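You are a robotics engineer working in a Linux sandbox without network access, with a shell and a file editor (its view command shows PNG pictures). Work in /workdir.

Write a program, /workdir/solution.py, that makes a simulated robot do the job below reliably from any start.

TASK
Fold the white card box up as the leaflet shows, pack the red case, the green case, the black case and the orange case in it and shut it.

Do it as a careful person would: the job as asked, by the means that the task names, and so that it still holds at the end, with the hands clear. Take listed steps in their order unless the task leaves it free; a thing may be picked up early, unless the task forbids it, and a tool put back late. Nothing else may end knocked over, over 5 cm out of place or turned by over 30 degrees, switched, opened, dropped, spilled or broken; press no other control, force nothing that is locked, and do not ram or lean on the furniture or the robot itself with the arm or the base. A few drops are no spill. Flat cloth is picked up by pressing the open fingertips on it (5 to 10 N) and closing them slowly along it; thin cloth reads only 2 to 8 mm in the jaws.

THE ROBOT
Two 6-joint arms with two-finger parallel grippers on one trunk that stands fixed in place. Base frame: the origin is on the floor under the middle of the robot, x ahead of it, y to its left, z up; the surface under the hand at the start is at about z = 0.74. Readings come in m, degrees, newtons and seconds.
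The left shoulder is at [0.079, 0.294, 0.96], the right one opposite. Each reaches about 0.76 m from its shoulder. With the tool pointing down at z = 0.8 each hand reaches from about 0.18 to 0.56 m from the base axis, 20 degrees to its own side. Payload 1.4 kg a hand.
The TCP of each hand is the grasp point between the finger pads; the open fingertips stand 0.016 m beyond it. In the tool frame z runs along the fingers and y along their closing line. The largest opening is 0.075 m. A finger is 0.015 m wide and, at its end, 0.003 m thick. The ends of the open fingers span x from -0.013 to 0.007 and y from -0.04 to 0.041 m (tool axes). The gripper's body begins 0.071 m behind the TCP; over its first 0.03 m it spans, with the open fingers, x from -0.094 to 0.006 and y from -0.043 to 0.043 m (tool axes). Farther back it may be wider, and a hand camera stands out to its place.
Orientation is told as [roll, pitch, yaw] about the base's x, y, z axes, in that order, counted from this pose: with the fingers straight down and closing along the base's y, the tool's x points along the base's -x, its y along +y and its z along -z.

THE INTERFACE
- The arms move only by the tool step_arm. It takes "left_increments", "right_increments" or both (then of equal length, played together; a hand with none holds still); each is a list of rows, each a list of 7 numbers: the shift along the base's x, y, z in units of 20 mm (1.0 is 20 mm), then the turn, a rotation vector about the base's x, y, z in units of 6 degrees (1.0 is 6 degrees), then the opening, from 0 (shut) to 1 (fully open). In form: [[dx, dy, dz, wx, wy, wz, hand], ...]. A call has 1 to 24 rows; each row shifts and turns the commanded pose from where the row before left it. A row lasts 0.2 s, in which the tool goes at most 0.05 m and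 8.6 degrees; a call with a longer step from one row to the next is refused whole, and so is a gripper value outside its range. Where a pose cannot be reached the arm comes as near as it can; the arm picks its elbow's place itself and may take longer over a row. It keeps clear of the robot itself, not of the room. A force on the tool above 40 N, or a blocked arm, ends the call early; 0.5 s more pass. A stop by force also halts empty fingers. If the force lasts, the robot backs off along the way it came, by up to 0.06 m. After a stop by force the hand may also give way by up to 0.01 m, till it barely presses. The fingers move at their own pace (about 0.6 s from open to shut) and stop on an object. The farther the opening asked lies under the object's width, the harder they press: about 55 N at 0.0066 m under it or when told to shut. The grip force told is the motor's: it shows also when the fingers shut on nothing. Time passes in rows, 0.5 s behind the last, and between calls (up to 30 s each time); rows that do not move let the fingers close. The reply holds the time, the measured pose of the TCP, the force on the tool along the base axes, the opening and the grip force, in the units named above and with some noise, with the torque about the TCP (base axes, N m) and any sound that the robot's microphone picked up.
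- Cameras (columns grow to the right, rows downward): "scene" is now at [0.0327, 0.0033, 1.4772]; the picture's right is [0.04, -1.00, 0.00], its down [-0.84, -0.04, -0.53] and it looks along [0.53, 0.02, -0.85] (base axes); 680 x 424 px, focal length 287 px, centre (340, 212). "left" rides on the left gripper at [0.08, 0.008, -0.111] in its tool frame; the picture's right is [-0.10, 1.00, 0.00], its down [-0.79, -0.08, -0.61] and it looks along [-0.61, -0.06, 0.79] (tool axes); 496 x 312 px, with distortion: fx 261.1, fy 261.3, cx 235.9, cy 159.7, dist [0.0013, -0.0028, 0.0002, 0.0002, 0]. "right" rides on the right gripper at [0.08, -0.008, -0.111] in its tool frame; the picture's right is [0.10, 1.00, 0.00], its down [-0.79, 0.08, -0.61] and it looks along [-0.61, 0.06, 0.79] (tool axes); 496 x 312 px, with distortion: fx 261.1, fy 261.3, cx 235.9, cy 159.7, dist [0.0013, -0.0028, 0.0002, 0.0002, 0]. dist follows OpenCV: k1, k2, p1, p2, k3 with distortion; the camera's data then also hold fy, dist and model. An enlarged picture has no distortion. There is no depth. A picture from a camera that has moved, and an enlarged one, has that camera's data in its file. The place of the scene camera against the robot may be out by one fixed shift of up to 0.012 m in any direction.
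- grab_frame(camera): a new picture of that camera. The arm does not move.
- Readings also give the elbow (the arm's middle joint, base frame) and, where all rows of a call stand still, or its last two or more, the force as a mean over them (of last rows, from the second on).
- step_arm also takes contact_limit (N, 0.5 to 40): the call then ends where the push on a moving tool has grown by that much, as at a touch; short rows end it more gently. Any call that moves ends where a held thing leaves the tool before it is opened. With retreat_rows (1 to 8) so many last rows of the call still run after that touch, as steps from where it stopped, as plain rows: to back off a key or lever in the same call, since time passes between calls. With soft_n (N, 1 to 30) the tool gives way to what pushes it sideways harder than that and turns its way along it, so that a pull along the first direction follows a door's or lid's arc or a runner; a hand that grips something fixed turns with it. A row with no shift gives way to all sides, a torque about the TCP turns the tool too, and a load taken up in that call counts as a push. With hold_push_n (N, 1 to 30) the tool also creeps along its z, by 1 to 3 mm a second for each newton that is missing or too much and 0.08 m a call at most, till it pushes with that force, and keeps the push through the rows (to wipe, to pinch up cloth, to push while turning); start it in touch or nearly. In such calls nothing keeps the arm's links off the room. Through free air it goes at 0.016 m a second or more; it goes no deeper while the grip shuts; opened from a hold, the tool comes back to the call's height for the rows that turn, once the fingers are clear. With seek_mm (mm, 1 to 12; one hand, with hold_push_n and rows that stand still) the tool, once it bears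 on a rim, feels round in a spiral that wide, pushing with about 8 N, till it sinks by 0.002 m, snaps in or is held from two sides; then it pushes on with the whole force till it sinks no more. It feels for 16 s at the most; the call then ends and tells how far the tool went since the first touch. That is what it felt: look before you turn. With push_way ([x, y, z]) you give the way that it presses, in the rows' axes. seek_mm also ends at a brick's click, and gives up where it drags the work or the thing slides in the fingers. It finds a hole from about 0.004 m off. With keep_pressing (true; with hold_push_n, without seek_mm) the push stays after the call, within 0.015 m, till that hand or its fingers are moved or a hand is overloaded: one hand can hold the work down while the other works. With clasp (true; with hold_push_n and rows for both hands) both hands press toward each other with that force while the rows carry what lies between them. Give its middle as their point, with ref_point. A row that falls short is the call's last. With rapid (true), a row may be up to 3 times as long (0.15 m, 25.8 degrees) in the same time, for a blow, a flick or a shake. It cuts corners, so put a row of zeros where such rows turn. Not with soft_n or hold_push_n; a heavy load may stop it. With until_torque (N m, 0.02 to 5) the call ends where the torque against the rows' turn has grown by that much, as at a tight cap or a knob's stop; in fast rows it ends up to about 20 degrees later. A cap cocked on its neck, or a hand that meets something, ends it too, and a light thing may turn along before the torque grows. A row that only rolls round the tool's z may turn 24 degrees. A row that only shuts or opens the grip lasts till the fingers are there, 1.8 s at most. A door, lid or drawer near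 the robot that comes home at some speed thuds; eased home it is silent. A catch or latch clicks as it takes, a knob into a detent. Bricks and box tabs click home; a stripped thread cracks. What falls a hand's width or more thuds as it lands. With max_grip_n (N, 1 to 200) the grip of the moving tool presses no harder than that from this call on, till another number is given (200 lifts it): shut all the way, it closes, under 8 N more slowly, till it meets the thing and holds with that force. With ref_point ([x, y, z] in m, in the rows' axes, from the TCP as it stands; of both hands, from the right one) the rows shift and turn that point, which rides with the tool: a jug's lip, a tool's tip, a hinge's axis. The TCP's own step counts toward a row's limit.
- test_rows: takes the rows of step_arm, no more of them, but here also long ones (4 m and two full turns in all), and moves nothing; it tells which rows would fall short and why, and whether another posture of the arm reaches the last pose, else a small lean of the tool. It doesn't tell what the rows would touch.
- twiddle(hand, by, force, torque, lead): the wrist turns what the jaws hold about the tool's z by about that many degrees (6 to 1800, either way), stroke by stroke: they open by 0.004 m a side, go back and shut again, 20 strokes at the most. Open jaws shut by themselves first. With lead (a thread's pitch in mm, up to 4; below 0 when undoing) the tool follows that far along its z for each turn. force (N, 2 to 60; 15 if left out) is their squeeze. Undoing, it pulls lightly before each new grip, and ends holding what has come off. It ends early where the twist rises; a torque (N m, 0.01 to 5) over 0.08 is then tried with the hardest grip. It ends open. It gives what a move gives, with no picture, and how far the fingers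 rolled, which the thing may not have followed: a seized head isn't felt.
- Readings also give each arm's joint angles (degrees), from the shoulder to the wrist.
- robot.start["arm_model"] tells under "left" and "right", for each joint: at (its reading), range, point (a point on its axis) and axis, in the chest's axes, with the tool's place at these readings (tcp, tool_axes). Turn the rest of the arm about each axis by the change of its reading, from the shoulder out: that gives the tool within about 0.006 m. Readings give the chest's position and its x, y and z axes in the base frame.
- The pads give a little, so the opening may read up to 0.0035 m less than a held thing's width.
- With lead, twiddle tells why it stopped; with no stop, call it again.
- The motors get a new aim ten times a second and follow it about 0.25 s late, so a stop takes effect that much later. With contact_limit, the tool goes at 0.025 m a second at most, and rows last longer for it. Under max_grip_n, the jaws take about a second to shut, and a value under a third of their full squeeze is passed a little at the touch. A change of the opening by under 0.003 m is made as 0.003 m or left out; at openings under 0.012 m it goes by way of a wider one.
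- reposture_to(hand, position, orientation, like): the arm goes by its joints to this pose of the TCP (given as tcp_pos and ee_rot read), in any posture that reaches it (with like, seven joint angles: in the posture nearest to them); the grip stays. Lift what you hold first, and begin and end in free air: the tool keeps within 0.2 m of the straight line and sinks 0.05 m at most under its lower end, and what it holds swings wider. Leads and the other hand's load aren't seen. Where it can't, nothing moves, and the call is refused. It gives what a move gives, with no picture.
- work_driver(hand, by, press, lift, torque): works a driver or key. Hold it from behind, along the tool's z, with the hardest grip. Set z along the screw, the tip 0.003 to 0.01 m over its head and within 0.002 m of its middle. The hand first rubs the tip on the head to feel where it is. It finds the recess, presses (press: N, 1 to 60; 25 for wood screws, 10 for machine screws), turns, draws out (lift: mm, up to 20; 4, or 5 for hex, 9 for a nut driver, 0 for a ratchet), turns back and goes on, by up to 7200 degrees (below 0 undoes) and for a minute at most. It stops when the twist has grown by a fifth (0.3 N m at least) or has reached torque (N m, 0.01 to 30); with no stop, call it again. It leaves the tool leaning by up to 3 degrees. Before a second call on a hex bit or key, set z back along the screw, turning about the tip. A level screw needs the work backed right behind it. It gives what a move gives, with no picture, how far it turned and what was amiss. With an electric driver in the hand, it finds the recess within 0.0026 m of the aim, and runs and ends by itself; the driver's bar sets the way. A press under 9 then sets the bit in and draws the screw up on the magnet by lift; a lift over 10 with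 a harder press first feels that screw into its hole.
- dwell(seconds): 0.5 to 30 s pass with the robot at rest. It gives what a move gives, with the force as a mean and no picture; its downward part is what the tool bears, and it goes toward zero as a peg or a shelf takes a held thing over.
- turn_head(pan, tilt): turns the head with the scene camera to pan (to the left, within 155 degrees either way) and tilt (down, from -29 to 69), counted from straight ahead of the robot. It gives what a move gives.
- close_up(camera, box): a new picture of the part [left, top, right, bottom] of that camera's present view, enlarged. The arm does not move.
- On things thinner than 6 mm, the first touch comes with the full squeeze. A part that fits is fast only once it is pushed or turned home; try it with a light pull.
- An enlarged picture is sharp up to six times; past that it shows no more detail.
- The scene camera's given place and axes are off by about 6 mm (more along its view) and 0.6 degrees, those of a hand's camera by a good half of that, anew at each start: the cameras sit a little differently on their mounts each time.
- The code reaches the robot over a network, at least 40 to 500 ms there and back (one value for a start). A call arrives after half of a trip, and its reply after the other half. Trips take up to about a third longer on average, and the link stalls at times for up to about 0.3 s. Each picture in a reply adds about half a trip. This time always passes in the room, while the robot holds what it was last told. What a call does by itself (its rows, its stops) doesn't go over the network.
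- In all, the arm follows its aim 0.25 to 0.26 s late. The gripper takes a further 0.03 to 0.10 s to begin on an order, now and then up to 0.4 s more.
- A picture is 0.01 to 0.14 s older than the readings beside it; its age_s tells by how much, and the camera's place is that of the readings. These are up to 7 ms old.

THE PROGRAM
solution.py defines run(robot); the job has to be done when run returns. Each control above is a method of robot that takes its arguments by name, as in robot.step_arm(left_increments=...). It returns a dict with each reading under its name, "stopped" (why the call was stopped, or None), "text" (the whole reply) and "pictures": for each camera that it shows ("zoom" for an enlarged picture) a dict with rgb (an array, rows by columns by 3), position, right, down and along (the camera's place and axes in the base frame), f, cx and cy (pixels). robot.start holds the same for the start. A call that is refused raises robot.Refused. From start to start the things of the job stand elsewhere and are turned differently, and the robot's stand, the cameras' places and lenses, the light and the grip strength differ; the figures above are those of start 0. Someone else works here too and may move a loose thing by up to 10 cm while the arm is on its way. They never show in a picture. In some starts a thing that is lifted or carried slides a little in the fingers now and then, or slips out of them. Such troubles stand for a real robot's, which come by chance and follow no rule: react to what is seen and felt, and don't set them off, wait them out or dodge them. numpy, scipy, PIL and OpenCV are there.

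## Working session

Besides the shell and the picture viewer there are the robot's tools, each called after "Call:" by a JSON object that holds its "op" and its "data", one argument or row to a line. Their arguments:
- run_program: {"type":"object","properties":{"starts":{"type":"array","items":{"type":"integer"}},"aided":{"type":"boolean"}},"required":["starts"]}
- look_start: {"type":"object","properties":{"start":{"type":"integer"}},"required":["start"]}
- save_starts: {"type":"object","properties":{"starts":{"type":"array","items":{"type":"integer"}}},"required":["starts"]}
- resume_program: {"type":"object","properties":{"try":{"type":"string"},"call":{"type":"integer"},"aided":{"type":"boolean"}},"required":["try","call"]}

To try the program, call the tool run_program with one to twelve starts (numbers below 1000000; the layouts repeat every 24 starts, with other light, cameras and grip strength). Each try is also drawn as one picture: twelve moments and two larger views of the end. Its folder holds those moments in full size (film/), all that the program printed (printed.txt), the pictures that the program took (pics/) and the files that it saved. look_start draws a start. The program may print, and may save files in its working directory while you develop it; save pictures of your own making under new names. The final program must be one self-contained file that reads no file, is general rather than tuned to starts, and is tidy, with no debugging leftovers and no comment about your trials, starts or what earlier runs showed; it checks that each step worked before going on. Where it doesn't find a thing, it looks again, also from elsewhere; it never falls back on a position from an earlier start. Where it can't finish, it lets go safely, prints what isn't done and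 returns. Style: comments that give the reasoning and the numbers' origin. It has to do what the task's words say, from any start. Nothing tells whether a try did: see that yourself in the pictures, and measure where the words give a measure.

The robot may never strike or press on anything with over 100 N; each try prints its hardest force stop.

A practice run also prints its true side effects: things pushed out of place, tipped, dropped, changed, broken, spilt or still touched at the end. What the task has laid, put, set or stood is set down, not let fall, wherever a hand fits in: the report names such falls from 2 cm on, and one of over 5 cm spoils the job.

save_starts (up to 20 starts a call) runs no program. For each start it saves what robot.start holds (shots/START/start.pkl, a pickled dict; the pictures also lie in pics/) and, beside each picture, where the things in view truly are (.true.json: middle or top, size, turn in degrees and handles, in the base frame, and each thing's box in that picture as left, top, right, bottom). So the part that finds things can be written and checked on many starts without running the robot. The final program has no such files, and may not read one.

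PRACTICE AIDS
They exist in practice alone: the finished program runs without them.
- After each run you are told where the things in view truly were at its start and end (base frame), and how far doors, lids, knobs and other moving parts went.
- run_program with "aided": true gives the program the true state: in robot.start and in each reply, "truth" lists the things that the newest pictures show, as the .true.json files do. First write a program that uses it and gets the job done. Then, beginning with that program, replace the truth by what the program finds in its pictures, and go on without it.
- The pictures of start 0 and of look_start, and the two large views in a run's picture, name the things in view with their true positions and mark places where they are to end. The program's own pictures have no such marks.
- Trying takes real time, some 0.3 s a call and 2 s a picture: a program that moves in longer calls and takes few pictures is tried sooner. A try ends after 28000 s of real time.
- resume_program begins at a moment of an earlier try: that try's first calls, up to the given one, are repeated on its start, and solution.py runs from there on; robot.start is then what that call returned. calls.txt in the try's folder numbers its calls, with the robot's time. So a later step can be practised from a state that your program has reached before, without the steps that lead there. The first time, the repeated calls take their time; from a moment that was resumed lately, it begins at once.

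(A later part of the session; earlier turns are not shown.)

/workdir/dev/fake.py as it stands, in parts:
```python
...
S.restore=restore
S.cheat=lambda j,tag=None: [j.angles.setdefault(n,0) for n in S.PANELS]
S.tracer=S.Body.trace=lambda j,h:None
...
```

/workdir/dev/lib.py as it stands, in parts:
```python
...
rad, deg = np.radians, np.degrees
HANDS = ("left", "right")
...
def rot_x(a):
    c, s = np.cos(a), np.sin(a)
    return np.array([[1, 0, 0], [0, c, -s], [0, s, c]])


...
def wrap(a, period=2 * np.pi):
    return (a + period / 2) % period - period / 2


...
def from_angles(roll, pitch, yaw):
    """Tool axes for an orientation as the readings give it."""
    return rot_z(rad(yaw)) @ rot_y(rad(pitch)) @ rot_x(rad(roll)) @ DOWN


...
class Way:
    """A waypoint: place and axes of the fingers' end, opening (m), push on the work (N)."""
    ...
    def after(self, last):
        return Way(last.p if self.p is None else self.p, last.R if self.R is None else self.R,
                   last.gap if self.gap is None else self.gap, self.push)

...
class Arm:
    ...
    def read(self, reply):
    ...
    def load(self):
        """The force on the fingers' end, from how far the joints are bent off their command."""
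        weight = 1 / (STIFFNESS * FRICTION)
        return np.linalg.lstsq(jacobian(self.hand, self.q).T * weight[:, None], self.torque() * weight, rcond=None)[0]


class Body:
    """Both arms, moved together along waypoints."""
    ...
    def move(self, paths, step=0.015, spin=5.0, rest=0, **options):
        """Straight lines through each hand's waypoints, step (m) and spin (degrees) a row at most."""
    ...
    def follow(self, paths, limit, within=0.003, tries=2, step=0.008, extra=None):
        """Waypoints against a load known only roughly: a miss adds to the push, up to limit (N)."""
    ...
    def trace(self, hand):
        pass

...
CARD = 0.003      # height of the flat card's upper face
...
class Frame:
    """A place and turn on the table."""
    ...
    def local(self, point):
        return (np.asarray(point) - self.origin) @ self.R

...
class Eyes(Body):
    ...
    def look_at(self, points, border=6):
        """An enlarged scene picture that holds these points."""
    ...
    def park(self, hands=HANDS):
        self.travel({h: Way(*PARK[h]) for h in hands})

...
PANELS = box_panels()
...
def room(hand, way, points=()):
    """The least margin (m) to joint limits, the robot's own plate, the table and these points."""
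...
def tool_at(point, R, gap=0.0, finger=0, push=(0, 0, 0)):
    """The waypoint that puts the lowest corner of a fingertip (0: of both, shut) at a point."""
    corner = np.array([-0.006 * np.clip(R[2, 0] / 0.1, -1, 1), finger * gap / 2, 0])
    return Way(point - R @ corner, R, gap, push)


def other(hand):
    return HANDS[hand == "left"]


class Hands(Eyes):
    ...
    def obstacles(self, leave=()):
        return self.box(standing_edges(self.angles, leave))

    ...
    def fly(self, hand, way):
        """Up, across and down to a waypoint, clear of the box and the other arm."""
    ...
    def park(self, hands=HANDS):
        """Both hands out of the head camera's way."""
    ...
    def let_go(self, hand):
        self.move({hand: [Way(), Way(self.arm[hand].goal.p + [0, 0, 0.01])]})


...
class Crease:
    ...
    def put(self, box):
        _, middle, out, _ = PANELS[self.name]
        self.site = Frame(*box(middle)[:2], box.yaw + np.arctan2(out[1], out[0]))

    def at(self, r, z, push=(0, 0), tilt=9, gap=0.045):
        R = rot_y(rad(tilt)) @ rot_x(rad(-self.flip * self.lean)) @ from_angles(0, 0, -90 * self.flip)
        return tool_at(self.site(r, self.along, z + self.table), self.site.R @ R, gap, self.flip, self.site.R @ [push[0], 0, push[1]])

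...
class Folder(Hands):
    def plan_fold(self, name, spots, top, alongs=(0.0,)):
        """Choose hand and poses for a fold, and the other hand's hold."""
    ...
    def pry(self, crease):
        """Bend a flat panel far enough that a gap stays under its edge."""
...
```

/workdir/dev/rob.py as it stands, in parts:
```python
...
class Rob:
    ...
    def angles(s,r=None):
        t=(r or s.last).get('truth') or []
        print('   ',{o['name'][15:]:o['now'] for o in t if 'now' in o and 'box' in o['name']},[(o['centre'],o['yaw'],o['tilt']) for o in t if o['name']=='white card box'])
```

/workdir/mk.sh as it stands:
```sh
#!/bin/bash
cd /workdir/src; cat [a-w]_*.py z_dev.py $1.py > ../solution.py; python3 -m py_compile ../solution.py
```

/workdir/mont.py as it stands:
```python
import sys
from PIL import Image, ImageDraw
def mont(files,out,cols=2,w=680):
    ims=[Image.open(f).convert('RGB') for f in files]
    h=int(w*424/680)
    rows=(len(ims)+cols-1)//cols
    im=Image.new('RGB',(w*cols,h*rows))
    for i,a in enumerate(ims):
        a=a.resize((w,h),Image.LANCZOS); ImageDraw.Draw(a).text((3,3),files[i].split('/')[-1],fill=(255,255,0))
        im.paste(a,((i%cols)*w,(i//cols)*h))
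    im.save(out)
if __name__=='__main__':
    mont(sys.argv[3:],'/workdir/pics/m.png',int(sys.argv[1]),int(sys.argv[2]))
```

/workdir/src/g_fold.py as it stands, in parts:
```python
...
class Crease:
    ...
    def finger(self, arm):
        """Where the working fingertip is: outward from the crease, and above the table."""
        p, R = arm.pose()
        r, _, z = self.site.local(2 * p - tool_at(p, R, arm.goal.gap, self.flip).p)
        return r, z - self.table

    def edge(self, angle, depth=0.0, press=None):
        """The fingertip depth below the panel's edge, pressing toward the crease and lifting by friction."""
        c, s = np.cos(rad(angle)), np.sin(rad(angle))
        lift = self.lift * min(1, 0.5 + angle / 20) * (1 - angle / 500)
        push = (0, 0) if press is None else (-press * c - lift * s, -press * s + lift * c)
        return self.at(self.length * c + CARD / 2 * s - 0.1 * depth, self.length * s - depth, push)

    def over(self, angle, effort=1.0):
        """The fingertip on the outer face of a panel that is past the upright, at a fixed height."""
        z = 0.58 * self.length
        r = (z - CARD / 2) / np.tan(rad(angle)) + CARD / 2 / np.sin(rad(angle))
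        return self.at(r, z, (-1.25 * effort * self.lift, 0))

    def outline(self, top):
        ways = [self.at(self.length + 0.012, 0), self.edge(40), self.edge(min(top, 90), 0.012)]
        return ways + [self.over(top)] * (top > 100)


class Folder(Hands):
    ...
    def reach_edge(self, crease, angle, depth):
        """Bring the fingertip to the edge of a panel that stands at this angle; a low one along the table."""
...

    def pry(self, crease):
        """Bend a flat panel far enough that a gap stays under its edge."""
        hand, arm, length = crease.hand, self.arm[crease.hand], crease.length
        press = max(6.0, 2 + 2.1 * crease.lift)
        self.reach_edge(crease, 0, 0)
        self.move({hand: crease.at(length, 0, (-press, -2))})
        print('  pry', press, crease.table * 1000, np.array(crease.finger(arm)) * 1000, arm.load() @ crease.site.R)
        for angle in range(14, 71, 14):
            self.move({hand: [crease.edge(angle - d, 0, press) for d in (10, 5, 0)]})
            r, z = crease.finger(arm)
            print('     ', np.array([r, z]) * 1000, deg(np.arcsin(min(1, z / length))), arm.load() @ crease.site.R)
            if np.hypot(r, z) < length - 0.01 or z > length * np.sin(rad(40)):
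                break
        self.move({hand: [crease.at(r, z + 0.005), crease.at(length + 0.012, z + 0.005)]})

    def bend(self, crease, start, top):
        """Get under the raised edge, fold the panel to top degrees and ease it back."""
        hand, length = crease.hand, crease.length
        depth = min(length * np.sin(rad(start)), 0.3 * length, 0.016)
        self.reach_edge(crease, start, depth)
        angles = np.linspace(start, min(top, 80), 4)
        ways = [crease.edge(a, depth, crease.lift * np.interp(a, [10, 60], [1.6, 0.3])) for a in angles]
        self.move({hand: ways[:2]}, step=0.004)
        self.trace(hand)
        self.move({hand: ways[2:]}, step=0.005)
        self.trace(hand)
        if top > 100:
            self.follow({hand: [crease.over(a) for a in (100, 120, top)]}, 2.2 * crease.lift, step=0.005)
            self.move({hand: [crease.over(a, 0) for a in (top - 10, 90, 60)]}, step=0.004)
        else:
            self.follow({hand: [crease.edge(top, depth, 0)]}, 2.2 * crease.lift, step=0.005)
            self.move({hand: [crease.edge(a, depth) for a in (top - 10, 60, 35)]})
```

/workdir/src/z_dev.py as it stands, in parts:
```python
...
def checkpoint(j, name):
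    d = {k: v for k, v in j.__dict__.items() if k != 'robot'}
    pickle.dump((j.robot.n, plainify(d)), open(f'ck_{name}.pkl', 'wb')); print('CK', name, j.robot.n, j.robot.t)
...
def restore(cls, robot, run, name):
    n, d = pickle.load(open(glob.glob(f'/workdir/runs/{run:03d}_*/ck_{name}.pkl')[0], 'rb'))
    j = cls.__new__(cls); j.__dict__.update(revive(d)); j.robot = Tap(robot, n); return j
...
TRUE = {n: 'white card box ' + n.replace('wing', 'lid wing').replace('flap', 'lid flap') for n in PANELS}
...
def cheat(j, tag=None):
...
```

View /workdir/pics/tops.png

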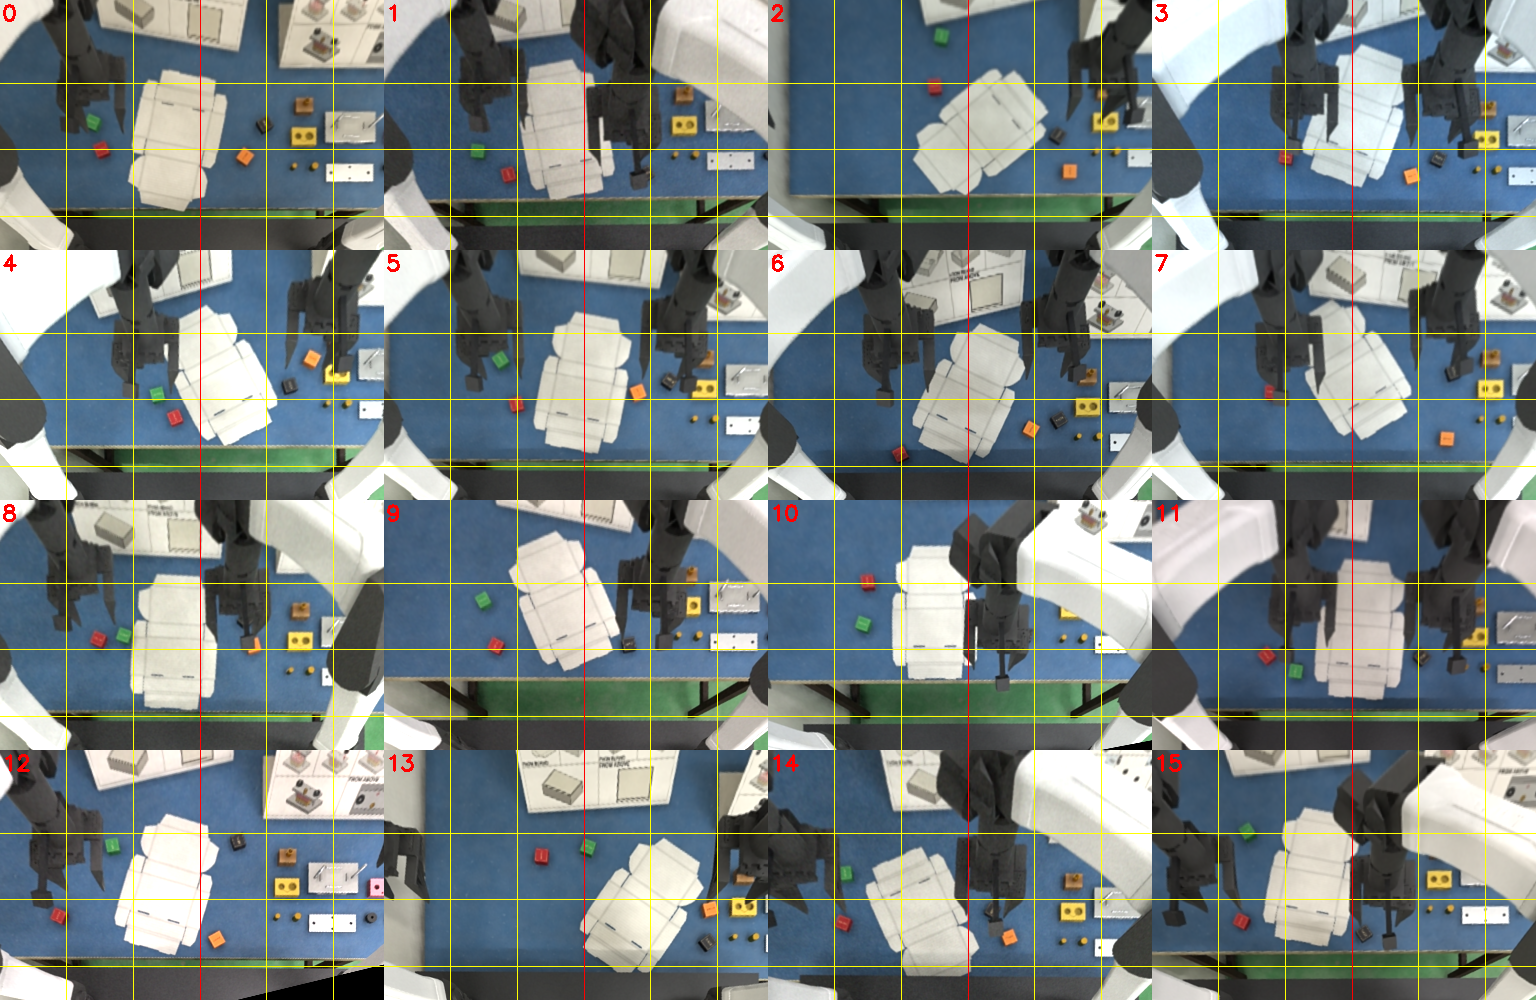

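```bash
cd /workdir; cat > src/i_carry.py <<'E'


# ---------------------------------------------------------------- moving the box and the cases

def between(a, b, t):
    return Frame(a.x + t * (b.x - a.x), a.y + t * (b.y - a.y), a.yaw + t * wrap(b.yaw - a.yaw))


def riding(frame, grip, lift=0.0, gap=None):
    """The waypoint of a grip that is given in a frame."""
    return Way(frame(grip.p) + [0, 0, lift], frame.R @ grip.R, grip.gap if gap is None else gap)


class Carrier(Ears):
    def wall_grips(self):
        """Grips from above on the standing walls, 22 mm deep, in the box frame."""
        for name in ("left side", "right side"):
            angle, s = self.angles.get(name, 0), np.sign(PANELS[name][1][1])
            if angle > 55:
                for lean in (90 - angle, 0):
                    for yaw in (0, 180):
                        for pitch in (0, 15, -15):
                            point = np.array([0, s * (0.0865 + 0.02 * np.sin(rad(lean))), 0.021])
                            yield name, Way(point, rot_x(rad(-s * lean)) @ from_angles(0, pitch, yaw), 0.035), 1e-4 * abs(pitch) + 0.002 * (lean == 0)

    def plan_carry(self, target):
        best = (-1, None, None)
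        for name, grip, cost in self.wall_grips():
            points = self.obstacles([name])
            for hand in HANDS:
                margins = [room(hand, riding(self.box, grip), points)]
                margins += [room(hand, riding(between(self.box, target, t), grip)) for t in (0.33, 0.67, 1)]
                best = max(best, (min(*margins, 0.012) - cost, hand, grip), key=lambda option: option[0])
        return best

    def carry(self, hand, grip, target):
        """Slide the box to a new place by one of its walls."""
        self.fly(hand, riding(self.box, grip))
        self.move({hand: Way(gap=0.0)}, rest=4, max_grip_n=20)
        self.trace(hand)
        count = int(max(np.hypot(target.x - self.box.x, target.y - self.box.y) / 0.03, abs(wrap(target.yaw - self.box.yaw)) / 0.15)) + 1
        path = [riding(between(self.box, target, t), grip, 0.004, 0.0) for t in np.linspace(0, 1, count + 1)]
        self.move({hand: path + [riding(target, grip, 0, 0.0)]}, step=0.01, spin=3.0)
        self.trace(hand)
        self.move({hand: Way(gap=grip.gap)}, rest=2)
        self.box = target

    def move_case(self, hand, grip, start, end):
        self.fly(hand, riding(start, grip, 0.025, 0.062))
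        self.move({hand: riding(start, grip, 0, 0.062)}, step=0.008)
        self.move({hand: Way(gap=0.0)}, rest=4, max_grip_n=15)
        self.trace(hand)
        self.fly(hand, riding(end, grip, 0.015, 0.0))
        self.trace(hand)
        self.move({hand: [riding(end, grip, 0, 0.0), Way(push=(0, 0, -1.5))]}, step=0.005)
        self.move({hand: Way(gap=0.050)}, rest=2)
        self.move({hand: riding(end, grip, 0.03, 0.050)})

    def plan_case(self, hand, start, ends, points=()):
        best = (-1, None, None)
        for quarter in range(4):
            for pitch in (0, -15, -30, 15):
                grip = Way((0, 0, 0.006), from_angles(0, pitch, 90 * quarter), 0.062)
                first = room(hand, riding(start, grip))
                for end in ends:
                    score = min(first, room(hand, riding(end, grip, 0, 0.05), points), 0.01) - 1e-4 * abs(pitch)
                    best = max(best, (score, grip, end), key=lambda option: option[0])
        return best
E
cat > src/j_wall.py <<'E'


# ---------------------------------------------------------------- the front wall

class Roller(Carrier):
    def roll_over(self, crease, start):
        """Stand the wall up, bend its upper part over the ears and squeeze it home."""
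        hand = crease.hand

        def tip(r, z, gap, tilt, push=(0, 0)):
            """By the tip of the finger that is nearer to the floor's middle."""
            return crease.at((r + gap * np.cos(rad(tilt))) / 1000, (z - gap * np.sin(rad(tilt))) / 1000, push, tilt, gap / 1000)

        def on_edge(angle, effort=1.0, off=0):
            c, s = np.cos(rad(angle)), np.sin(rad(angle))
            return tip(90 * c + 3 + off, 90 * s - 13, 10, 15, effort * 2.2 * np.array([-s - 0.3 * c, c - 0.3 * s]))

        self.fly(hand, on_edge(start, 0, 12))
        self.move({hand: [on_edge(a) for a in np.linspace(start, 90, 5)]}, step=0.008)
        self.trace(hand); self.peek('front wall')
        extra = None
        for bend, gap, tilt in [(15, 12, 15), (40, 20, 12), (65, 32, 8), (88, 44, 4)]:
            c, s = np.cos(rad(bend)), np.sin(rad(bend))
            extra = self.follow({hand: [tip(-32 * s + 3 * c, 44.5 + 32 * c + 2 * s, gap, tilt, (-5 * c, -5 * s))]}, 10, extra=extra, step=0.005)
            self.peek('front wall')
        for r, z, gap in [(-32, 37, 42), (-29, 27, 36)]:
            extra = self.follow({hand: [tip(r, z, gap, 0, (0, -7))]}, 12, extra=extra, step=0.005)
            self.peek('front wall')
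        for z, gap, down in [(22, 27, 5), (19, 19, 3), (18, 13, 2), (18, 6, 2)]:
            self.move({hand: tip(1.5 - max(gap, 10), z, max(gap, 10), 0, (0, -down)).after(Way(gap=0)) if gap > 10 else Way(gap=gap / 1000, push=(0, 0, -down))}, step=0.003, rest=2, max_grip_n=30)
            self.trace(hand); self.peek('front wall')
        self.move({hand: Way(gap=0.02)}, rest=2)
        self.trace(hand); self.peek('front wall')
E
python3 - <<'E'
p='/workdir/src/z_dev.py'; s=open(p).read()
s=s.replace("    if tag:\n        Image","    j.cases = dict(getattr(j, 'cases', {})); j.cases.update({o['name'][:-5]: Frame(o['centre'][0] + .004, o['centre'][1] + .004, rad(o['yaw'])) for o in t if o['name'].endswith(' case')})\n    if tag:\n        Image")
s+='''def peek(j, name):
    j.k = getattr(j, 'k', 0) + 1
    v = j.look_at(j.box(PANELS[name][1] + np.array([[.07, .07, 0], [-.07, -.07, .05]])), 0); Image.fromarray(v.rgb).save(f'p{j.k:02d}.png')
    print('        ', j.k, ' '.join(f"{''.join(w[0] for w in n.split()) if ' ' in n else n}={o['now']:.0f}" for n in PANELS for o in j.robot.truth if o['name'] == TRUE[n] and 'now' in o))
Body.peek = peek; Body.trace = tracer
'''
open(p,'w').write(s)
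p='/workdir/dev/fake.py'; s=open(p).read()
s=s.replace("S.cheat=lambda j,tag=None: [j.angles.setdefault(n,0) for n in S.PANELS]","S.cheat=lambda j,tag=None: ([j.angles.setdefault(n,0) for n in S.PANELS], j.__dict__.setdefault('cases',dict(green=S.Frame(.328,.166,-.16),red=S.Frame(.374,.252,.7),black=S.Frame(.371,-.205,2.3),orange=S.Frame(.516,-.233,-2))))\nS.Body.peek=lambda j,n:None")
open(p,'w').write(s)
E
cat > src/x1.py <<'E'
def run(robot):
    j = restore(Roller, robot, 30, 'ears'); j.k = 0
    cheat(j, 'a')
    for name, hand, (x, y) in (('green', 'left', (.33, .36)), ('red', 'left', (.41, .36)), ('black', 'right', (.47, -.285))):
        score, grip, end = j.plan_case(hand, j.cases[name], [Frame(x, y, a) for a in rad([0, 90, 180, 270])])
        print(name, score, end)
        j.move_case(hand, grip, j.cases[name], end)
    j.park()
    B = Frame(.37, 0, rad(90))
    score, hand, grip = j.plan_carry(B); print(score, hand, grip.p, grip.R[:, 2])
    j.carry(hand, grip, B); j.park(); cheat(j, 'b')
    checkpoint(j, 'B')
    name = 'front wall'
    score, c, hold = j.plan_fold(name, [(.03, 0), (.015, 0)], 90)
    print(name, score, c.hand, c.flip, c.lean)
    j.hold(other(c.hand), hold, 14)
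    j.pry(c); cheat(j, 'c'); c.put(j.box)
    j.bend(c, j.angles[name], 88); cheat(j, 'd'); c.put(j.box)
    checkpoint(j, 'raised')
    j.roll_over(c, j.angles[name])
    j.let_go(other(c.hand)); j.park()
    cheat(j, 'end')
    checkpoint(j, 'wall')
E
./mk.sh x1 && python3 dev/fake.py | tail -22
```

```text
green 0.01 (0.3300, 0.3600, 0.0 deg)
red 0.01 (0.4100, 0.3600, 0.0 deg)
black 0.01 (0.4700, -0.2850, 0.0 deg)
0.01 right [ 0.   -0.09  0.02] [ 0.  0. -1.]
CK B 195 81.30000000000001
front wall 0.028485682364448903 right -1 0
  pry 6.872 -4.809582126757861 [47.99  3.28] [-0.21  0.02  0.32]
      [40.61 38.52] 25.339061567347198 [0.63 0.02 2.39]
CK raised 212 119.79999999999998
CK wall 234 157.80000000000007
```

```bash
cd /workdir; sed -i "s/(.47, -.285)/(.28, -.265)/" src/x1.py; ./mk.sh x1
```

```text
(no output)
```

Call:
{"op": "resume_program", "data": {
  "try": "030_start11",
  "call": 164,
  "aided": true
}}

```text
start 11: the program crashed; ended at 461 s after 79 calls; force stops 0; side effects: order box inner is still touched; picture: runs/031_start11/film.png
truly, at the start (base frame, m): white card box middle [0.408, -0.022, 0.741], turned -95.0 degrees; red case middle [0.374, 0.252, 0.749], turned 41.0 degrees; white card box inside top [0.41, -0.022, 0.743], turned -95.0 degrees; green case middle [0.328, 0.166, 0.749], turned -9.0 degrees; black case middle [0.371, -0.205, 0.749], turned 134.0 degrees; orange case middle [0.516, -0.233, 0.749], turned -113.0 degrees; white card box left front ear middle [0.332, 0.093, 0.741], turned to -0.0 degrees (shut 90.0, open 0.0); white card box left side middle [0.417, 0.086, 0.741], turned to 0.0 degrees (shut 90.0, open 0.0); white card box wall top middle [0.3, -0.013, 0.741], turned to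 -0.0 degrees (shut 90.0, open 0.0); white card box right front ear middle [0.315, -0.123, 0.741], turned to -0.0 degrees (shut 90.0, open 0.0); white card box front wall middle [0.325, -0.015, 0.741], turned to -0.0 degrees (shut 90.0, open 0.0); white card box inner wall middle [0.276, -0.011, 0.741], turned to 0.0 degrees (shut 90.0, open 0.0); white card box right side middle [0.4, -0.13, 0.741], turned to 0.0 degrees (shut 90.0, open 0.0); white card box left back ear middle [0.499, 0.079, 0.741], turned to 0.0 degrees (shut 90.0, open 0.0); slim brass core middle [0.34, -0.33, 0.751], turned -90.0 degrees; white card box back wall middle [0.491, -0.028, 0.741], turned to -0.0 degrees (shut 90.0, open 0.0)
truly, at the end (base frame, m): white card box middle [0.363, -0.004, 0.741], turned -2.0 degrees; red case middle [0.408, 0.354, 0.749], turned -1.0 degrees; white card box inside top [0.363, -0.002, 0.743], turned -2.0 degrees; green case middle [0.329, 0.357, 0.749], turned -1.0 degrees; black case middle [0.269, -0.268, 0.749], turned -1.0 degrees; orange case middle [0.516, -0.233, 0.749], turned -113.0 degrees; white card box wall top middle [0.361, -0.04, 0.777], turned to 80.6 degrees (shut 90.0, open 0.0); white card box front wall middle [0.361, -0.055, 0.76], turned to 120.7 degrees (shut 90.0, open 0.0); white card box inner wall middle [0.362, -0.018, 0.767], turned to 2.4 degrees (shut 90.0, open 0.0); white card box back wall middle [0.366, 0.079, 0.742], turned to 0.0 degrees (shut 90.0, open 0.0); white card box left back ear middle [0.282, 0.061, 0.774], turned to 80.6 degrees (shut 90.0, open 0.0); white card box right back ear middle [0.449, 0.055, 0.774], turned to 79.6 degrees (shut 90.0, open 0.0); white card box right front ear middle [0.457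, -0.04, 0.762], turned to 162.7 degrees (shut 90.0, open 0.0); white card box left front ear middle [0.266, -0.033, 0.763], turned to 163.1 degrees (shut 90.0, open 0.0); white card box left side middle [0.261, -0.001, 0.757], turned to 47.5 degrees (shut 90.0, open 0.0); white card box right side middle [0.464, -0.008, 0.757], turned to 45.7 degrees (shut 90.0, open 0.0)
truly, parts that move: white card box left front ear turns from 90 (shut) to 0 (open) degrees: -0 at the start, -1.3 to 169 on the way, 163.1 at the end; white card box left side turns from 90 (shut) to 0 (open) degrees: 0 at the start, 0 to 86.8 on the way, 47.5 at the end; white card box wall top turns from 90 (shut) to 0 (open) degrees: -0 at the start, -0 to 100.1 on the way, 80.6 at the end; white card box right front ear turns from 90 (shut) to 0 (open) degrees: -0 at the start, -0.2 to 168.8 on the way, 162.7 at the end; white card box front wall turns from 90 (shut) to 0 (open) degrees: -0 at the start, -0 to 123.9 on the way, 120.7 at the end; white card box inner wall turns from 90 (shut) to 0 (open) degrees: 0 at the start, 0 to 11.1 on the way, 2.4 at the end; white card box right side turns from 90 (shut) to 0 (open) degrees: 0 at the start, 0 to 90.1 on the way, 45.7 at the end; white card box left back ear turns from 90 (shut) to 0 (open) degrees: 0 at the start, -1.4 to 152.1 on the way, 80.6 at the end
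 load [-4.2 -0.4  5.7] 32.0
         4 fw=108 wt=8 iw=5 bw=0 ls=63 lfe=145 lbe=81 rs=60 rfe=140 rbe=80
    r [-61.   2.  52.] miss [-10.   2.   7.] push [ 1.6  0.4 -5.1] load [-3.3 -0.5  9.6] 43.9
    r [-57.   2.  50.] miss [-6.  2.  5.] push [ 2.9  0.5 -7.8] load [-4.2 -0.4 11.5] 43.9
         5 fw=117 wt=15 iw=8 bw=0 ls=54 lfe=157 lbe=81 rs=54 rfe=157 rbe=80
    r [-37.   1.  32.] miss [13.  1. -4.] push [  3.5   0.5 -11.3] load [-1.7  0.2  9.1] 41.0
    r [-36.  -1.  30.] miss [14. -1. -6.] push [ 1.8  0.1 -9.6] load [0.2 0.4 7.1] 41.0
         6 fw=123 wt=70 iw=8 bw=0 ls=46 lfe=161 lbe=81 rs=46 rfe=161 rbe=80
    r [-35.  -3.  25.] miss [16. -3. -1.] push [ 0.  -0.2 -7.3] load [2.1 0.5 5.6] 36.0
    r [-35.  -2.  24.] miss [15. -2. -1.] push [-1.7 -0.3 -6.3] load [3.8 0.7 4.6] 36.0
         7 fw=124 wt=82 iw=8 bw=0 ls=44 lfe=168 lbe=81 rs=43 rfe=168 rbe=80
    r [-35.  -3.  24.] miss [14. -3.  3.] push [ 0.  0. -5.] load [1.8 0.2 4.5] 27.4
         8 fw=122 wt=91 iw=9 bw=0 ls=43 lfe=169 lbe=81 rs=43 rfe=169 rbe=80
    r [-38.  -3.  28.] miss [16. -3. 10.] push [ 0.  0. -3.] load [1.3 0.3 7. ] 19.8
         9 fw=120 wt=100 iw=3 bw=0 ls=45 lfe=169 lbe=81 rs=43 rfe=168 rbe=80
Traceback (most recent call last):
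  File "solution.py", line 1169, in run
    j.roll_over(c, j.angles[name])
    ~~~~~~~~~~~^^^^^^^^^^^^^^^^^^^
  File "solution.py", line 1062, in roll_over
    self.move({hand: tip(1.5 - max(gap, 10), z, max(gap, 10), 0, (0, -down)).after(Way(gap=0)) if gap > 10 else Way(gap=gap / 1000, push=(0, 0, -down))}, step=0.003, rest=2, max_grip_n=30)
    ~~~~~~~~~^^^^^^^^^^^^^^^^^^^^^^^^^^^^^^^^^^^^^^^^^^^^^^^^^^^^^^^^^^^^^^^^^^^^^^^^^^^^^^^^^^^^^^^^^^^^^^^^^^^^^^^^^^^^^^^^^^^^^^^^^^^^^^^^^^^^^^^^^^^^^^^^^^^^^^^^^^^^^^^^^^^^^^^^^^^^^^^
  File "solution.py", line 260, in move
    self.send({h: [self.arm[h].row(g) for g in goals[h] + goals[h][-1:] * rest] for h in paths}, **options)
    ~~~~~~~~~^^^^^^^^^^^^^^^^^^^^^^^^^^^^^^^^^^^^^^^^^^^^^^^^^^^^^^^^^^^^^^^^^^^^^^^^^^^^^^^^^^^^^^^^^^^^^^
  File "solution.py", line 240, in send
    raise Trouble(f"a move was cut short: {reply['stopped'] or short[0]}")
<run_path>.Trouble: a move was cut short: stopped in row 3 (right hand): the held thing left the tool; the commanded pose is now the measured one
```

```bash
cd /workdir/runs/031_start11; head -42 printed.txt | cut -c1-150; python3 ../../mont.py 3 450 b.png d.png p01.png p03.png p05.png p09.png
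```

```text
> a 0 (0.4131, -0.0182, -3.7 deg) 0 ls=75 lfe=72 rs=68 rfe=72 rbe=72 lbe=72
green 0.01 (0.3300, 0.3600, 0.0 deg)
    l [-95. 184.   3.] miss [-2.  1. -3.] push [0. 0. 0.] load [-0.2 -0.  -2. ] 37.4
    l [-109.  375.   20.] miss [-2.  3. -1.] push [0. 0. 0.] load [-0.2  0.4 -0.4] 37.4
red 0.01 (0.4100, 0.3600, 0.0 deg)
    l [-53. 271.   6.] miss [-0. -0. -0.] push [0. 0. 0.] load [-0.1 -0.1 -0. ] 37.4
    l [-27. 378.  22.] miss [0. 1. 1.] push [0. 0. 0.] load [-0.   0.1  0.3] 37.4
black 0.01 (0.2800, -0.2650, 0.0 deg)
    r [ -28. -186.    4.] miss [-2. -1. -2.] push [0. 0. 0.] load [ 0.3 -0.3 -1.5] 37.1
    r [-118. -255.   22.] miss [-1. -1.  1.] push [0. 0. 0.] load [-0.1 -0.2  0.8] 37.1
0.01 right [ 0.   -0.09  0.02] [ 0.  0. -1.]
    r [ -0. -82.  19.] miss [-0.  5. -2.] push [0. 0. 0.] load [-0.2  1.  -1.2] 2.5
    r [43. 21. 21.] miss [ 1.  0. -0.] push [0. 0. 0.] load [ 0.2  0.1 -1.3] 2.5
> b 393 (0.3671, -0.0012, 88.3 deg) 0 ls=75 lfe=72 rs=68 rfe=72 rbe=72 lbe=72 lw=1
CK B 197 393.2
front wall 0.02849491537727644 right -1 0
  pry 6.872 -1.2396064775761495 [91.22  0.42] [ 7.27 -0.08  3.08]
      [88.76 21.12] 13.56927385459609 [ 7.21  0.11 -0.64]
      [81.19 40.47] 26.721620008858455 [7.11 0.05 1.  ]
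      [36.5  59.55] 41.428038977747555 [ 0.77  0.05 -0.7 ]
> c 418 (0.3667, -0.0010, 88.2 deg) 0 ls=73 lfe=74 rs=69 rfe=77 rbe=80 fw=1 lbe=81 lw=1
    r [-121.    1.   41.] miss [-1.  1. -1.] push [ 3.4 -0.   0.7] load [-3.5  0.  -1.8] 44.6
    r [-57.   1.  89.] miss [-1.  1. -1.] push [ 2.  -0.  -0.3] load [-2.1  0.1  0. ] 44.6
    r [-43.   1.  91.] miss [ 0.  1. -0.] push [ 1.9 -0.   0.1] load [-1.9  0.2 -0.2] 44.6
> d 434 (0.3667, -0.0010, 88.2 deg) 0 ls=70 lfe=74 rs=67 rfe=77 rbe=80 fw=38 wt=1 iw=1 lbe=81 lw=1
CK raised 217 433.6
    r [-66.  -0.  75.] miss [ 4. -0.  1.] push [ 2.2 -0.  -0.7] load [-1.8  0.1  1.3] 9.7
         1 fw=90 wt=5 iw=4 bw=0 ls=70 lfe=91 lbe=81 rs=65 rfe=91 rbe=80
    r [-54.  -0.  73.] miss [ 8. -0. -0.] push [ 4.8 -0.  -1.3] load [-3.3  0.3 -0.3] 13.3
    r [-54.  -0.  73.] miss [ 8. -0.  0.] push [ 3.6 -0.2 -0.5] load [-1.9  0.4 -1.3] 13.3
         2 fw=97 wt=9 iw=7 bw=0 ls=69 lfe=112 lbe=81 rs=65 rfe=107 rbe=80
    r [-56.  -1.  69.] miss [-3. -1.  2.] push [ 1.4 -0.3 -1.6] load [-2.1  0.1  3. ] 20.2
    r [-55.  -1.  68.] miss [-2. -1.  1.] push [ 2.  -0.1 -2.4] load [-2.6  0.   3.1] 20.2
         3 fw=99 wt=10 iw=8 bw=0 ls=66 lfe=116 lbe=81 rs=64 rfe=112 rbe=80
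    r [-64.   1.  55.] miss [-14.   1.  -1.] push [ 0.7 -0.  -4.3] load [-2.7 -0.3  4.9] 32.0
    r [-61.   1.  54.] miss [-11.   1.  -2.] push [ 2.3  0.2 -4.8] load [-4.2 -0.4  5.7] 32.0
         4 fw=108 wt=8 iw=5 bw=0 ls=63 lfe=145 lbe=81 rs=60 rfe=140 rbe=80
    r [-61.   2.  52.] miss [-10.   2.   7.] push [ 1.6  0.4 -5.1] load [-3.3 -0.5  9.6] 43.9
    r [-57.   2.  50.] miss [-6.  2.  5.] push [ 2.9  0.5 -7.8] load [-4.2 -0.4 11.5] 43.9
         5 fw=117 wt=15 iw=8 bw=0 ls=54 lfe=157 lbe=81 rs=54 rfe=157 rbe=80
    r [-37.   1.  32.] miss [13.  1. -4.] push [  3.5   0.5 -11.3] load [-1.7  0.2  9.1] 41.0
    r [-36.  -1.  30.] miss [14. -1. -6.] push [ 1.8  0.1 -9.6] load [0.2 0.4 7.1] 41.0
```

View /workdir/pics/m.png

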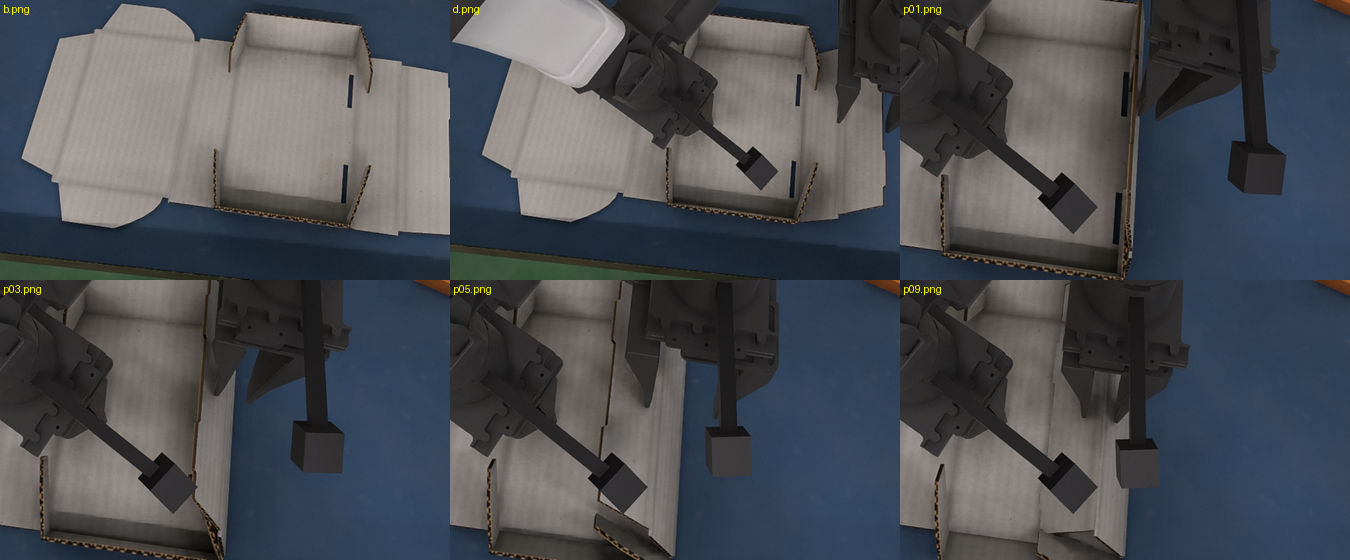

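```bash
cd /workdir; python3 - <<'E'
p='src/g_fold.py'; s=open(p).read()
a=s.index('    def pry(self')
s=s[:a]+'''    def pry(self, crease):
        """Bend a flat panel far enough that a gap stays under its edge."""
        hand, arm, length = crease.hand, self.arm[crease.hand], crease.length
        press = min(2 + 2.7 * crease.lift, 15)
        self.reach_edge(crease, 0, 0)
        self.move({hand: crease.at(length, 0, (-press, -2))})
        print('  pry', press, crease.table * 1000, np.array(crease.finger(arm)) * 1000, arm.load() @ crease.site.R)
        for angle in range(12, 60, 6):
            self.move({hand: [crease.edge(angle - d, 0, press) for d in ((8, 4, 0) if angle == 12 else (0,))]})
            r, z = crease.finger(arm)
            print('     ', angle, np.array([r, z]) * 1000, round(deg(np.arcsin(min(1, z / length)))), arm.load() @ crease.site.R)
            if np.hypot(r, z) < length - 0.01:
                self.move({hand: [crease.at(r, z + 0.005), crease.at(length + 0.012, z + 0.005)]})
                return
            if z > length * np.sin(rad(24)):
                break
        self.move({hand: [crease.edge(4, 0, 0.7 * press), crease.at(length + 0.010, 0.004)]}, step=0.004)

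    def lift(self, crease, start, top=80):
        """Get under the raised edge and stand the panel up."""
        hand, length = crease.hand, crease.length
        depth = min(length * np.sin(rad(start)), 0.3 * length, 0.016)
        self.reach_edge(crease, start, depth)
        ways = [crease.edge(a, depth + d, crease.lift * np.interp(a, [10, 60], [1.8, 0.3]))
                for a, d in zip(np.linspace(start, top, 6), np.maximum(np.linspace(0, 0.012 - depth, 6), 0))]
        self.move({hand: ways[:3]}, step=0.004)
        self.trace(hand)
        self.move({hand: ways[3:]}, step=0.005)
        self.trace(hand)

    def overfold(self, crease, top):
        """Push a standing panel on to top degrees, and ease it back: let go at once, it loses some of its set."""
        self.follow({crease.hand: [crease.over(a) for a in (100, 120, top)]}, 2.2 * crease.lift, step=0.005)
        self.peek(crease.name)
        self.move({crease.hand: [crease.over(top - 8, 0.6), crease.over(100, 0.3), crease.over(60, 0)]}, step=0.003)
'''
open(p,'w').write(s)
open('src/j_wall.py','w').write('''

# ---------------------------------------------------------------- the front wall

class Roller(Carrier):
    def kink(self, crease):
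        """Pinch the standing wall's upper part and bend it in against the wall."""
        hand = crease.hand

        def pinch(wall, tilt, gap, push=(0, 0)):
            r, z = 0.046 * np.cos(rad(wall)), 0.046 * np.sin(rad(wall)) + CARD / 2
            return crease.at(r + max(gap, CARD) / 2, z, push, tilt, max(gap, CARD)).after(Way(gap=0)), gap

        def held(wall, tilt, gap=0.0, push=(0, 0)):
            way = crease.at(0.046 * np.cos(rad(wall)) + gap / 2, 0.046 * np.sin(rad(wall)) + CARD / 2, push, tilt, gap)
            return way

        self.move({hand: [held(78, 9, 0.02, (-1, 0)), held(78, 9, 0.02, (-1, 0)), held(78, 9, 0.0)]}, step=0.006, max_grip_n=30, rest=3)
        self.trace(hand); self.peek('front wall')
        self.move({hand: [held(60, -12), held(40, -25), held(20, -33, 0, (0, -1))]}, step=0.004, spin=3.0, rest=1)
        self.trace(hand); self.peek('front wall')
        self.move({hand: [held(30, -15), held(38, 0)]}, step=0.004, spin=3.0)
        self.move({hand: held(38, 0, 0.03)}, rest=2)
        self.move({hand: Way(self.arm[hand].goal.p + [0, 0, 0.06])})
        self.peek('front wall')

    def roll_over(self, crease):
        """Stand the wall up by its upper part, press that down over the ears and squeeze it home."""
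        hand = crease.hand

        def tip(r, z, gap, push=(0, 0)):
            """By the tip of the finger that is nearer to the floor's middle."""
            return crease.at((r + gap) / 1000, z / 1000, push, 0, gap / 1000)

        self.fly(hand, tip(55, 62, 44))
        for r, z, gap, push in [(38, 62, 44, (-0.5, 0)), (18, 67, 44, (-1.3, -0.3)), (-4, 66, 44, (-1.7, -1.3)), (-22, 58, 44, (-1.3, -2.8)),
                                (-31, 47, 44, (-0.5, -5)), (-31, 37, 42, (0, -6)), (-28, 27, 34, (0, -6)),
                                (-24, 22, 26, (0, -5)), (-17, 19, 19, (0, -3)), (-11, 18, 13, (0, -2)), (-6, 18, 5, (0, -2))]:
            self.move({hand: tip(r, z, gap, push)}, step=0.004, max_grip_n=30, rest=2 if gap < 30 else 0)
            self.trace(hand); self.peek('front wall')
        self.move({hand: Way(gap=0.02)}, rest=2)
        self.trace(hand); self.peek('front wall')
''')
open('src/x1.py','w').write('''def run(robot):
    j = restore(Roller, robot, 31, 'B'); j.k = 0
    name = 'front wall'
    score, c, hold = j.plan_fold(name, [(.02, 0), (.03, 0)], 90)
    hold = tool_at(j.box(.02, 0, CARD), from_angles(-35, 0, 0)); print(room('left', hold, j.obstacles()))
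    j.hold(other(c.hand), hold, 14)
    j.pry(c); cheat(j, 'c'); c.put(j.box)
    j.lift(c, j.angles[name], 78)
    j.kink(c); cheat(j, 'd'); c.put(j.box)
    checkpoint(j, 'kinked')
    j.roll_over(c)
    j.let_go(other(c.hand)); j.park()
    cheat(j, 'end')
    checkpoint(j, 'wall')
''')
E
./mk.sh x1 && python3 dev/fake.py | tail -22
```

```text
-0.003797035372114328
  pry 8.264 -6.193992819073513 [40.85  4.47] [-0.38  0.2   0.04]
      12 [34.3 36.3] 24 [0.52 0.2  2.08]
CK kinked 216 46.5
CK wall 232 74.89999999999999
```

Call:
{"op": "resume_program", "data": {
  "try": "031_start11",
  "call": 197,
  "aided": true
}}

```text
start 11: the program crashed; ended at 439 s after 21 calls; force stops 0; side effects: order box is still touched; order box roll is still touched; order box inner is still touched; order box right back ear is still touched; picture: runs/032_start11/film.png
truly, at the start (base frame, m): white card box middle [0.408, -0.022, 0.741], turned -95.0 degrees; red case middle [0.374, 0.252, 0.749], turned 41.0 degrees; white card box inside top [0.41, -0.022, 0.743], turned -95.0 degrees; green case middle [0.328, 0.166, 0.749], turned -9.0 degrees; black case middle [0.371, -0.205, 0.749], turned 134.0 degrees; orange case middle [0.516, -0.233, 0.749], turned -113.0 degrees; white card box left front ear middle [0.332, 0.093, 0.741], turned to -0.0 degrees (shut 90.0, open 0.0); white card box left side middle [0.417, 0.086, 0.741], turned to 0.0 degrees (shut 90.0, open 0.0); white card box wall top middle [0.3, -0.013, 0.741], turned to -0.0 degrees (shut 90.0, open 0.0); white card box right front ear middle [0.315, -0.123, 0.741], turned to -0.0 degrees (shut 90.0, open 0.0); white card box front wall middle [0.325, -0.015, 0.741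], turned to -0.0 degrees (shut 90.0, open 0.0); white card box inner wall middle [0.276, -0.011, 0.741], turned to 0.0 degrees (shut 90.0, open 0.0); white card box right side middle [0.4, -0.13, 0.741], turned to 0.0 degrees (shut 90.0, open 0.0); white card box left back ear middle [0.499, 0.079, 0.741], turned to 0.0 degrees (shut 90.0, open 0.0); slim brass core middle [0.34, -0.33, 0.751], turned -90.0 degrees; white card box back wall middle [0.491, -0.028, 0.741], turned to -0.0 degrees (shut 90.0, open 0.0)
truly, at the end (base frame, m): white card box middle [0.368, -0.006, 0.741], turned -2.0 degrees; red case middle [0.408, 0.354, 0.749], turned -1.0 degrees; white card box inside top [0.368, -0.004, 0.743], turned -2.0 degrees; green case middle [0.329, 0.357, 0.749], turned -1.0 degrees; black case middle [0.269, -0.268, 0.749], turned -1.0 degrees; orange case middle [0.516, -0.233, 0.749], turned -113.0 degrees; white card box inner wall middle [0.365, -0.089, 0.793], turned to 8.0 degrees (shut 90.0, open 0.0); white card box wall top middle [0.365, -0.1, 0.771], turned to 72.7 degrees (shut 90.0, open 0.0); white card box front wall middle [0.365, -0.084, 0.755], turned to 36.9 degrees (shut 90.0, open 0.0); white card box back wall middle [0.37, 0.078, 0.742], turned to 0.0 degrees (shut 90.0, open 0.0); white card box left back ear middle [0.299, 0.059, 0.77], turned to 80.6 degrees (shut 90.0, open 0.0); white card box right front ear middle [0.426, -0.069, 0.764], turned to 82.9 degrees (shut 90.0, open 0.0); white card box left front ear middle [0.297, -0.069, 0.771], turned to 74.4 degrees (shut 90.0, open 0.0); white card box right back ear middle [0.434, 0.058, 0.764], turned to 72.3 degrees (shut 90.0, open 0.0); white card box left side middle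 [0.274, -0.003, 0.762], turned to 70.1 degrees (shut 90.0, open 0.0); white card box right side middle [0.455, -0.008, 0.763], turned to 87.8 degrees (shut 90.0, open 0.0)
truly, parts that move: white card box left front ear turns from 90 (shut) to 0 (open) degrees: -0 at the start, -0 to 81.4 on the way, 74.4 at the end; white card box left side turns from 90 (shut) to 0 (open) degrees: 0 at the start, 0 to 73.5 on the way, 70.1 at the end; white card box wall top turns from 90 (shut) to 0 (open) degrees: -0 at the start, -0 to 72.7 on the way, 72.7 at the end; white card box right front ear turns from 90 (shut) to 0 (open) degrees: -0 at the start, -0 to 87.5 on the way, 82.9 at the end; white card box front wall turns from 90 (shut) to 0 (open) degrees: -0 at the start, -0 to 70 on the way, 36.9 at the end; white card box inner wall turns from 90 (shut) to 0 (open) degrees: 0 at the start, 0 to 13.4 on the way, 8 at the end; white card box right side turns from 90 (shut) to 0 (open) degrees: 0 at the start, 0 to 90.1 on the way, 87.8 at the end; white card box left back ear turns from 90 (shut) to 0 (open) degrees: 0 at the start, 0 to 80.7 on the way, 80.6 at the end
-0.003797035372114328
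  pry 8.264 -1.3600949775079973 [92.41  0.4 ] [ 8.83 -0.2   2.78]
      12 [91.15 17.87] 11 [ 9.01 -0.11 -0.41]
      18 [88.8  25.59] 17 [ 8.86 -0.09  0.01]
      24 [85.47 33.95] 22 [ 8.47 -0.08  0.28]
      30 [80.85 42.33] 28 [ 8.63 -0.25  2.36]
> c 419 (0.3715, -0.0018, 88.7 deg) 0 ls=73 lfe=74 rs=88 rfe=77 rbe=72 fw=1 wt=1 iw=1 lbe=81 lw=1
    r [-119.    1.   42.] miss [-3.  1. -2.] push [ 3.4 -0.   0.4] load [-3.7  0.  -1. ] 44.6
    r [-63.  -0.  78.] miss [-5. -0. -1.] push [ 2.1 -0.  -0.3] load [-3.  -0.2  0.2] 44.6
    r [-76.  -0.  44.] miss [-5. -0. -1.] push [0. 0. 0.] load [-0.7 -0.3 -0.7] 2.5
         1 fw=70 wt=8 iw=5 bw=0 ls=70 lfe=81 lbe=81 rs=88 rfe=88 rbe=73
Traceback (most recent call last):
  File "solution.py", line 1170, in run
    j.kink(c); cheat(j, 'd'); c.put(j.box)
    ~~~~~~^^^
  File "solution.py", line 1055, in kink
    self.move({hand: [held(60, -12), held(40, -25), held(20, -33, 0, (0, -1))]}, step=0.004, spin=3.0, rest=1)
    ~~~~~~~~~^^^^^^^^^^^^^^^^^^^^^^^^^^^^^^^^^^^^^^^^^^^^^^^^^^^^^^^^^^^^^^^^^^^^^^^^^^^^^^^^^^^^^^^^^^^^^^^^^
  File "solution.py", line 260, in move
    self.send({h: [self.arm[h].row(g) for g in goals[h] + goals[h][-1:] * rest] for h in paths}, **options)
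    ~~~~~~~~~^^^^^^^^^^^^^^^^^^^^^^^^^^^^^^^^^^^^^^^^^^^^^^^^^^^^^^^^^^^^^^^^^^^^^^^^^^^^^^^^^^^^^^^^^^^^^^
  File "solution.py", line 240, in send
    raise Trouble(f"a move was cut short: {reply['stopped'] or short[0]}")
<run_path>.Trouble: a move was cut short: right hand out of reach, approached as far as the arm can: row 15 (row 15: the arm would meet the other arm; short by 0.004 m and 2.0 degrees)
```

```bash
cd /workdir; python3 - <<'E'
p='src/g_fold.py'; s=open(p).read()
s=s.replace("np.sin(rad(24))","np.sin(rad(34 if crease.name == 'front wall' else 24))").replace("range(12, 60, 6)","range(12, 66, 6)")
s=s.replace('''        return ways + [self.over(top)] * (top > 100)''','''        if self.name == "front wall":
            return ways + [self.at(0.046, 0.01, tilt=-17), self.at(0.013, 0.047, tilt=0), self.at(0.006, 0.025, tilt=0)]
        return ways + [self.over(top)]''')
open(p,'w').write(s)
p='src/j_wall.py'; s=open(p).read()
s=s.replace("[held(60, -12), held(40, -25), held(20, -33, 0, (0, -1))]","[held(55, -5), held(30, -12), held(8, -17, 0, (0, -2))]").replace("[held(30, -15), held(38, 0)]","[held(20, -10), held(33, 0)]").replace("held(38, 0, 0.03)","held(33, 0, 0.03)")
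open(p,'w').write(s)
p='src/x1.py'; s=open(p).read()
s=s.replace("    hold = tool_at(j.box(.02, 0, CARD), from_angles(-35, 0, 0)); print(room('left', hold, j.obstacles()))\n","    print(score, j.box.local(hold.p), hold.R[:, 2], hold.R[:, 0])\n").replace("[(.02, 0), (.03, 0)]","[(.02, 0), (.02, .02), (.03, 0)]").replace("hold, 14","hold, 16")
open(p,'w').write(s)
E
./mk.sh x1 && python3 dev/fake.py | tail -22
```

```text
0.023978017967515954 [0.02 0.01 0.  ] [ 0.17 -0.57 -0.8 ] [-0.98  0.   -0.21]
  pry 8.264 -6.193992819073513 [40.85  4.47] [-0.38  0.2   0.04]
      12 [34.3 36.3] 24 [0.52 0.2  2.08]
CK kinked 216 46.1
CK wall 232 74.89999999999999
```

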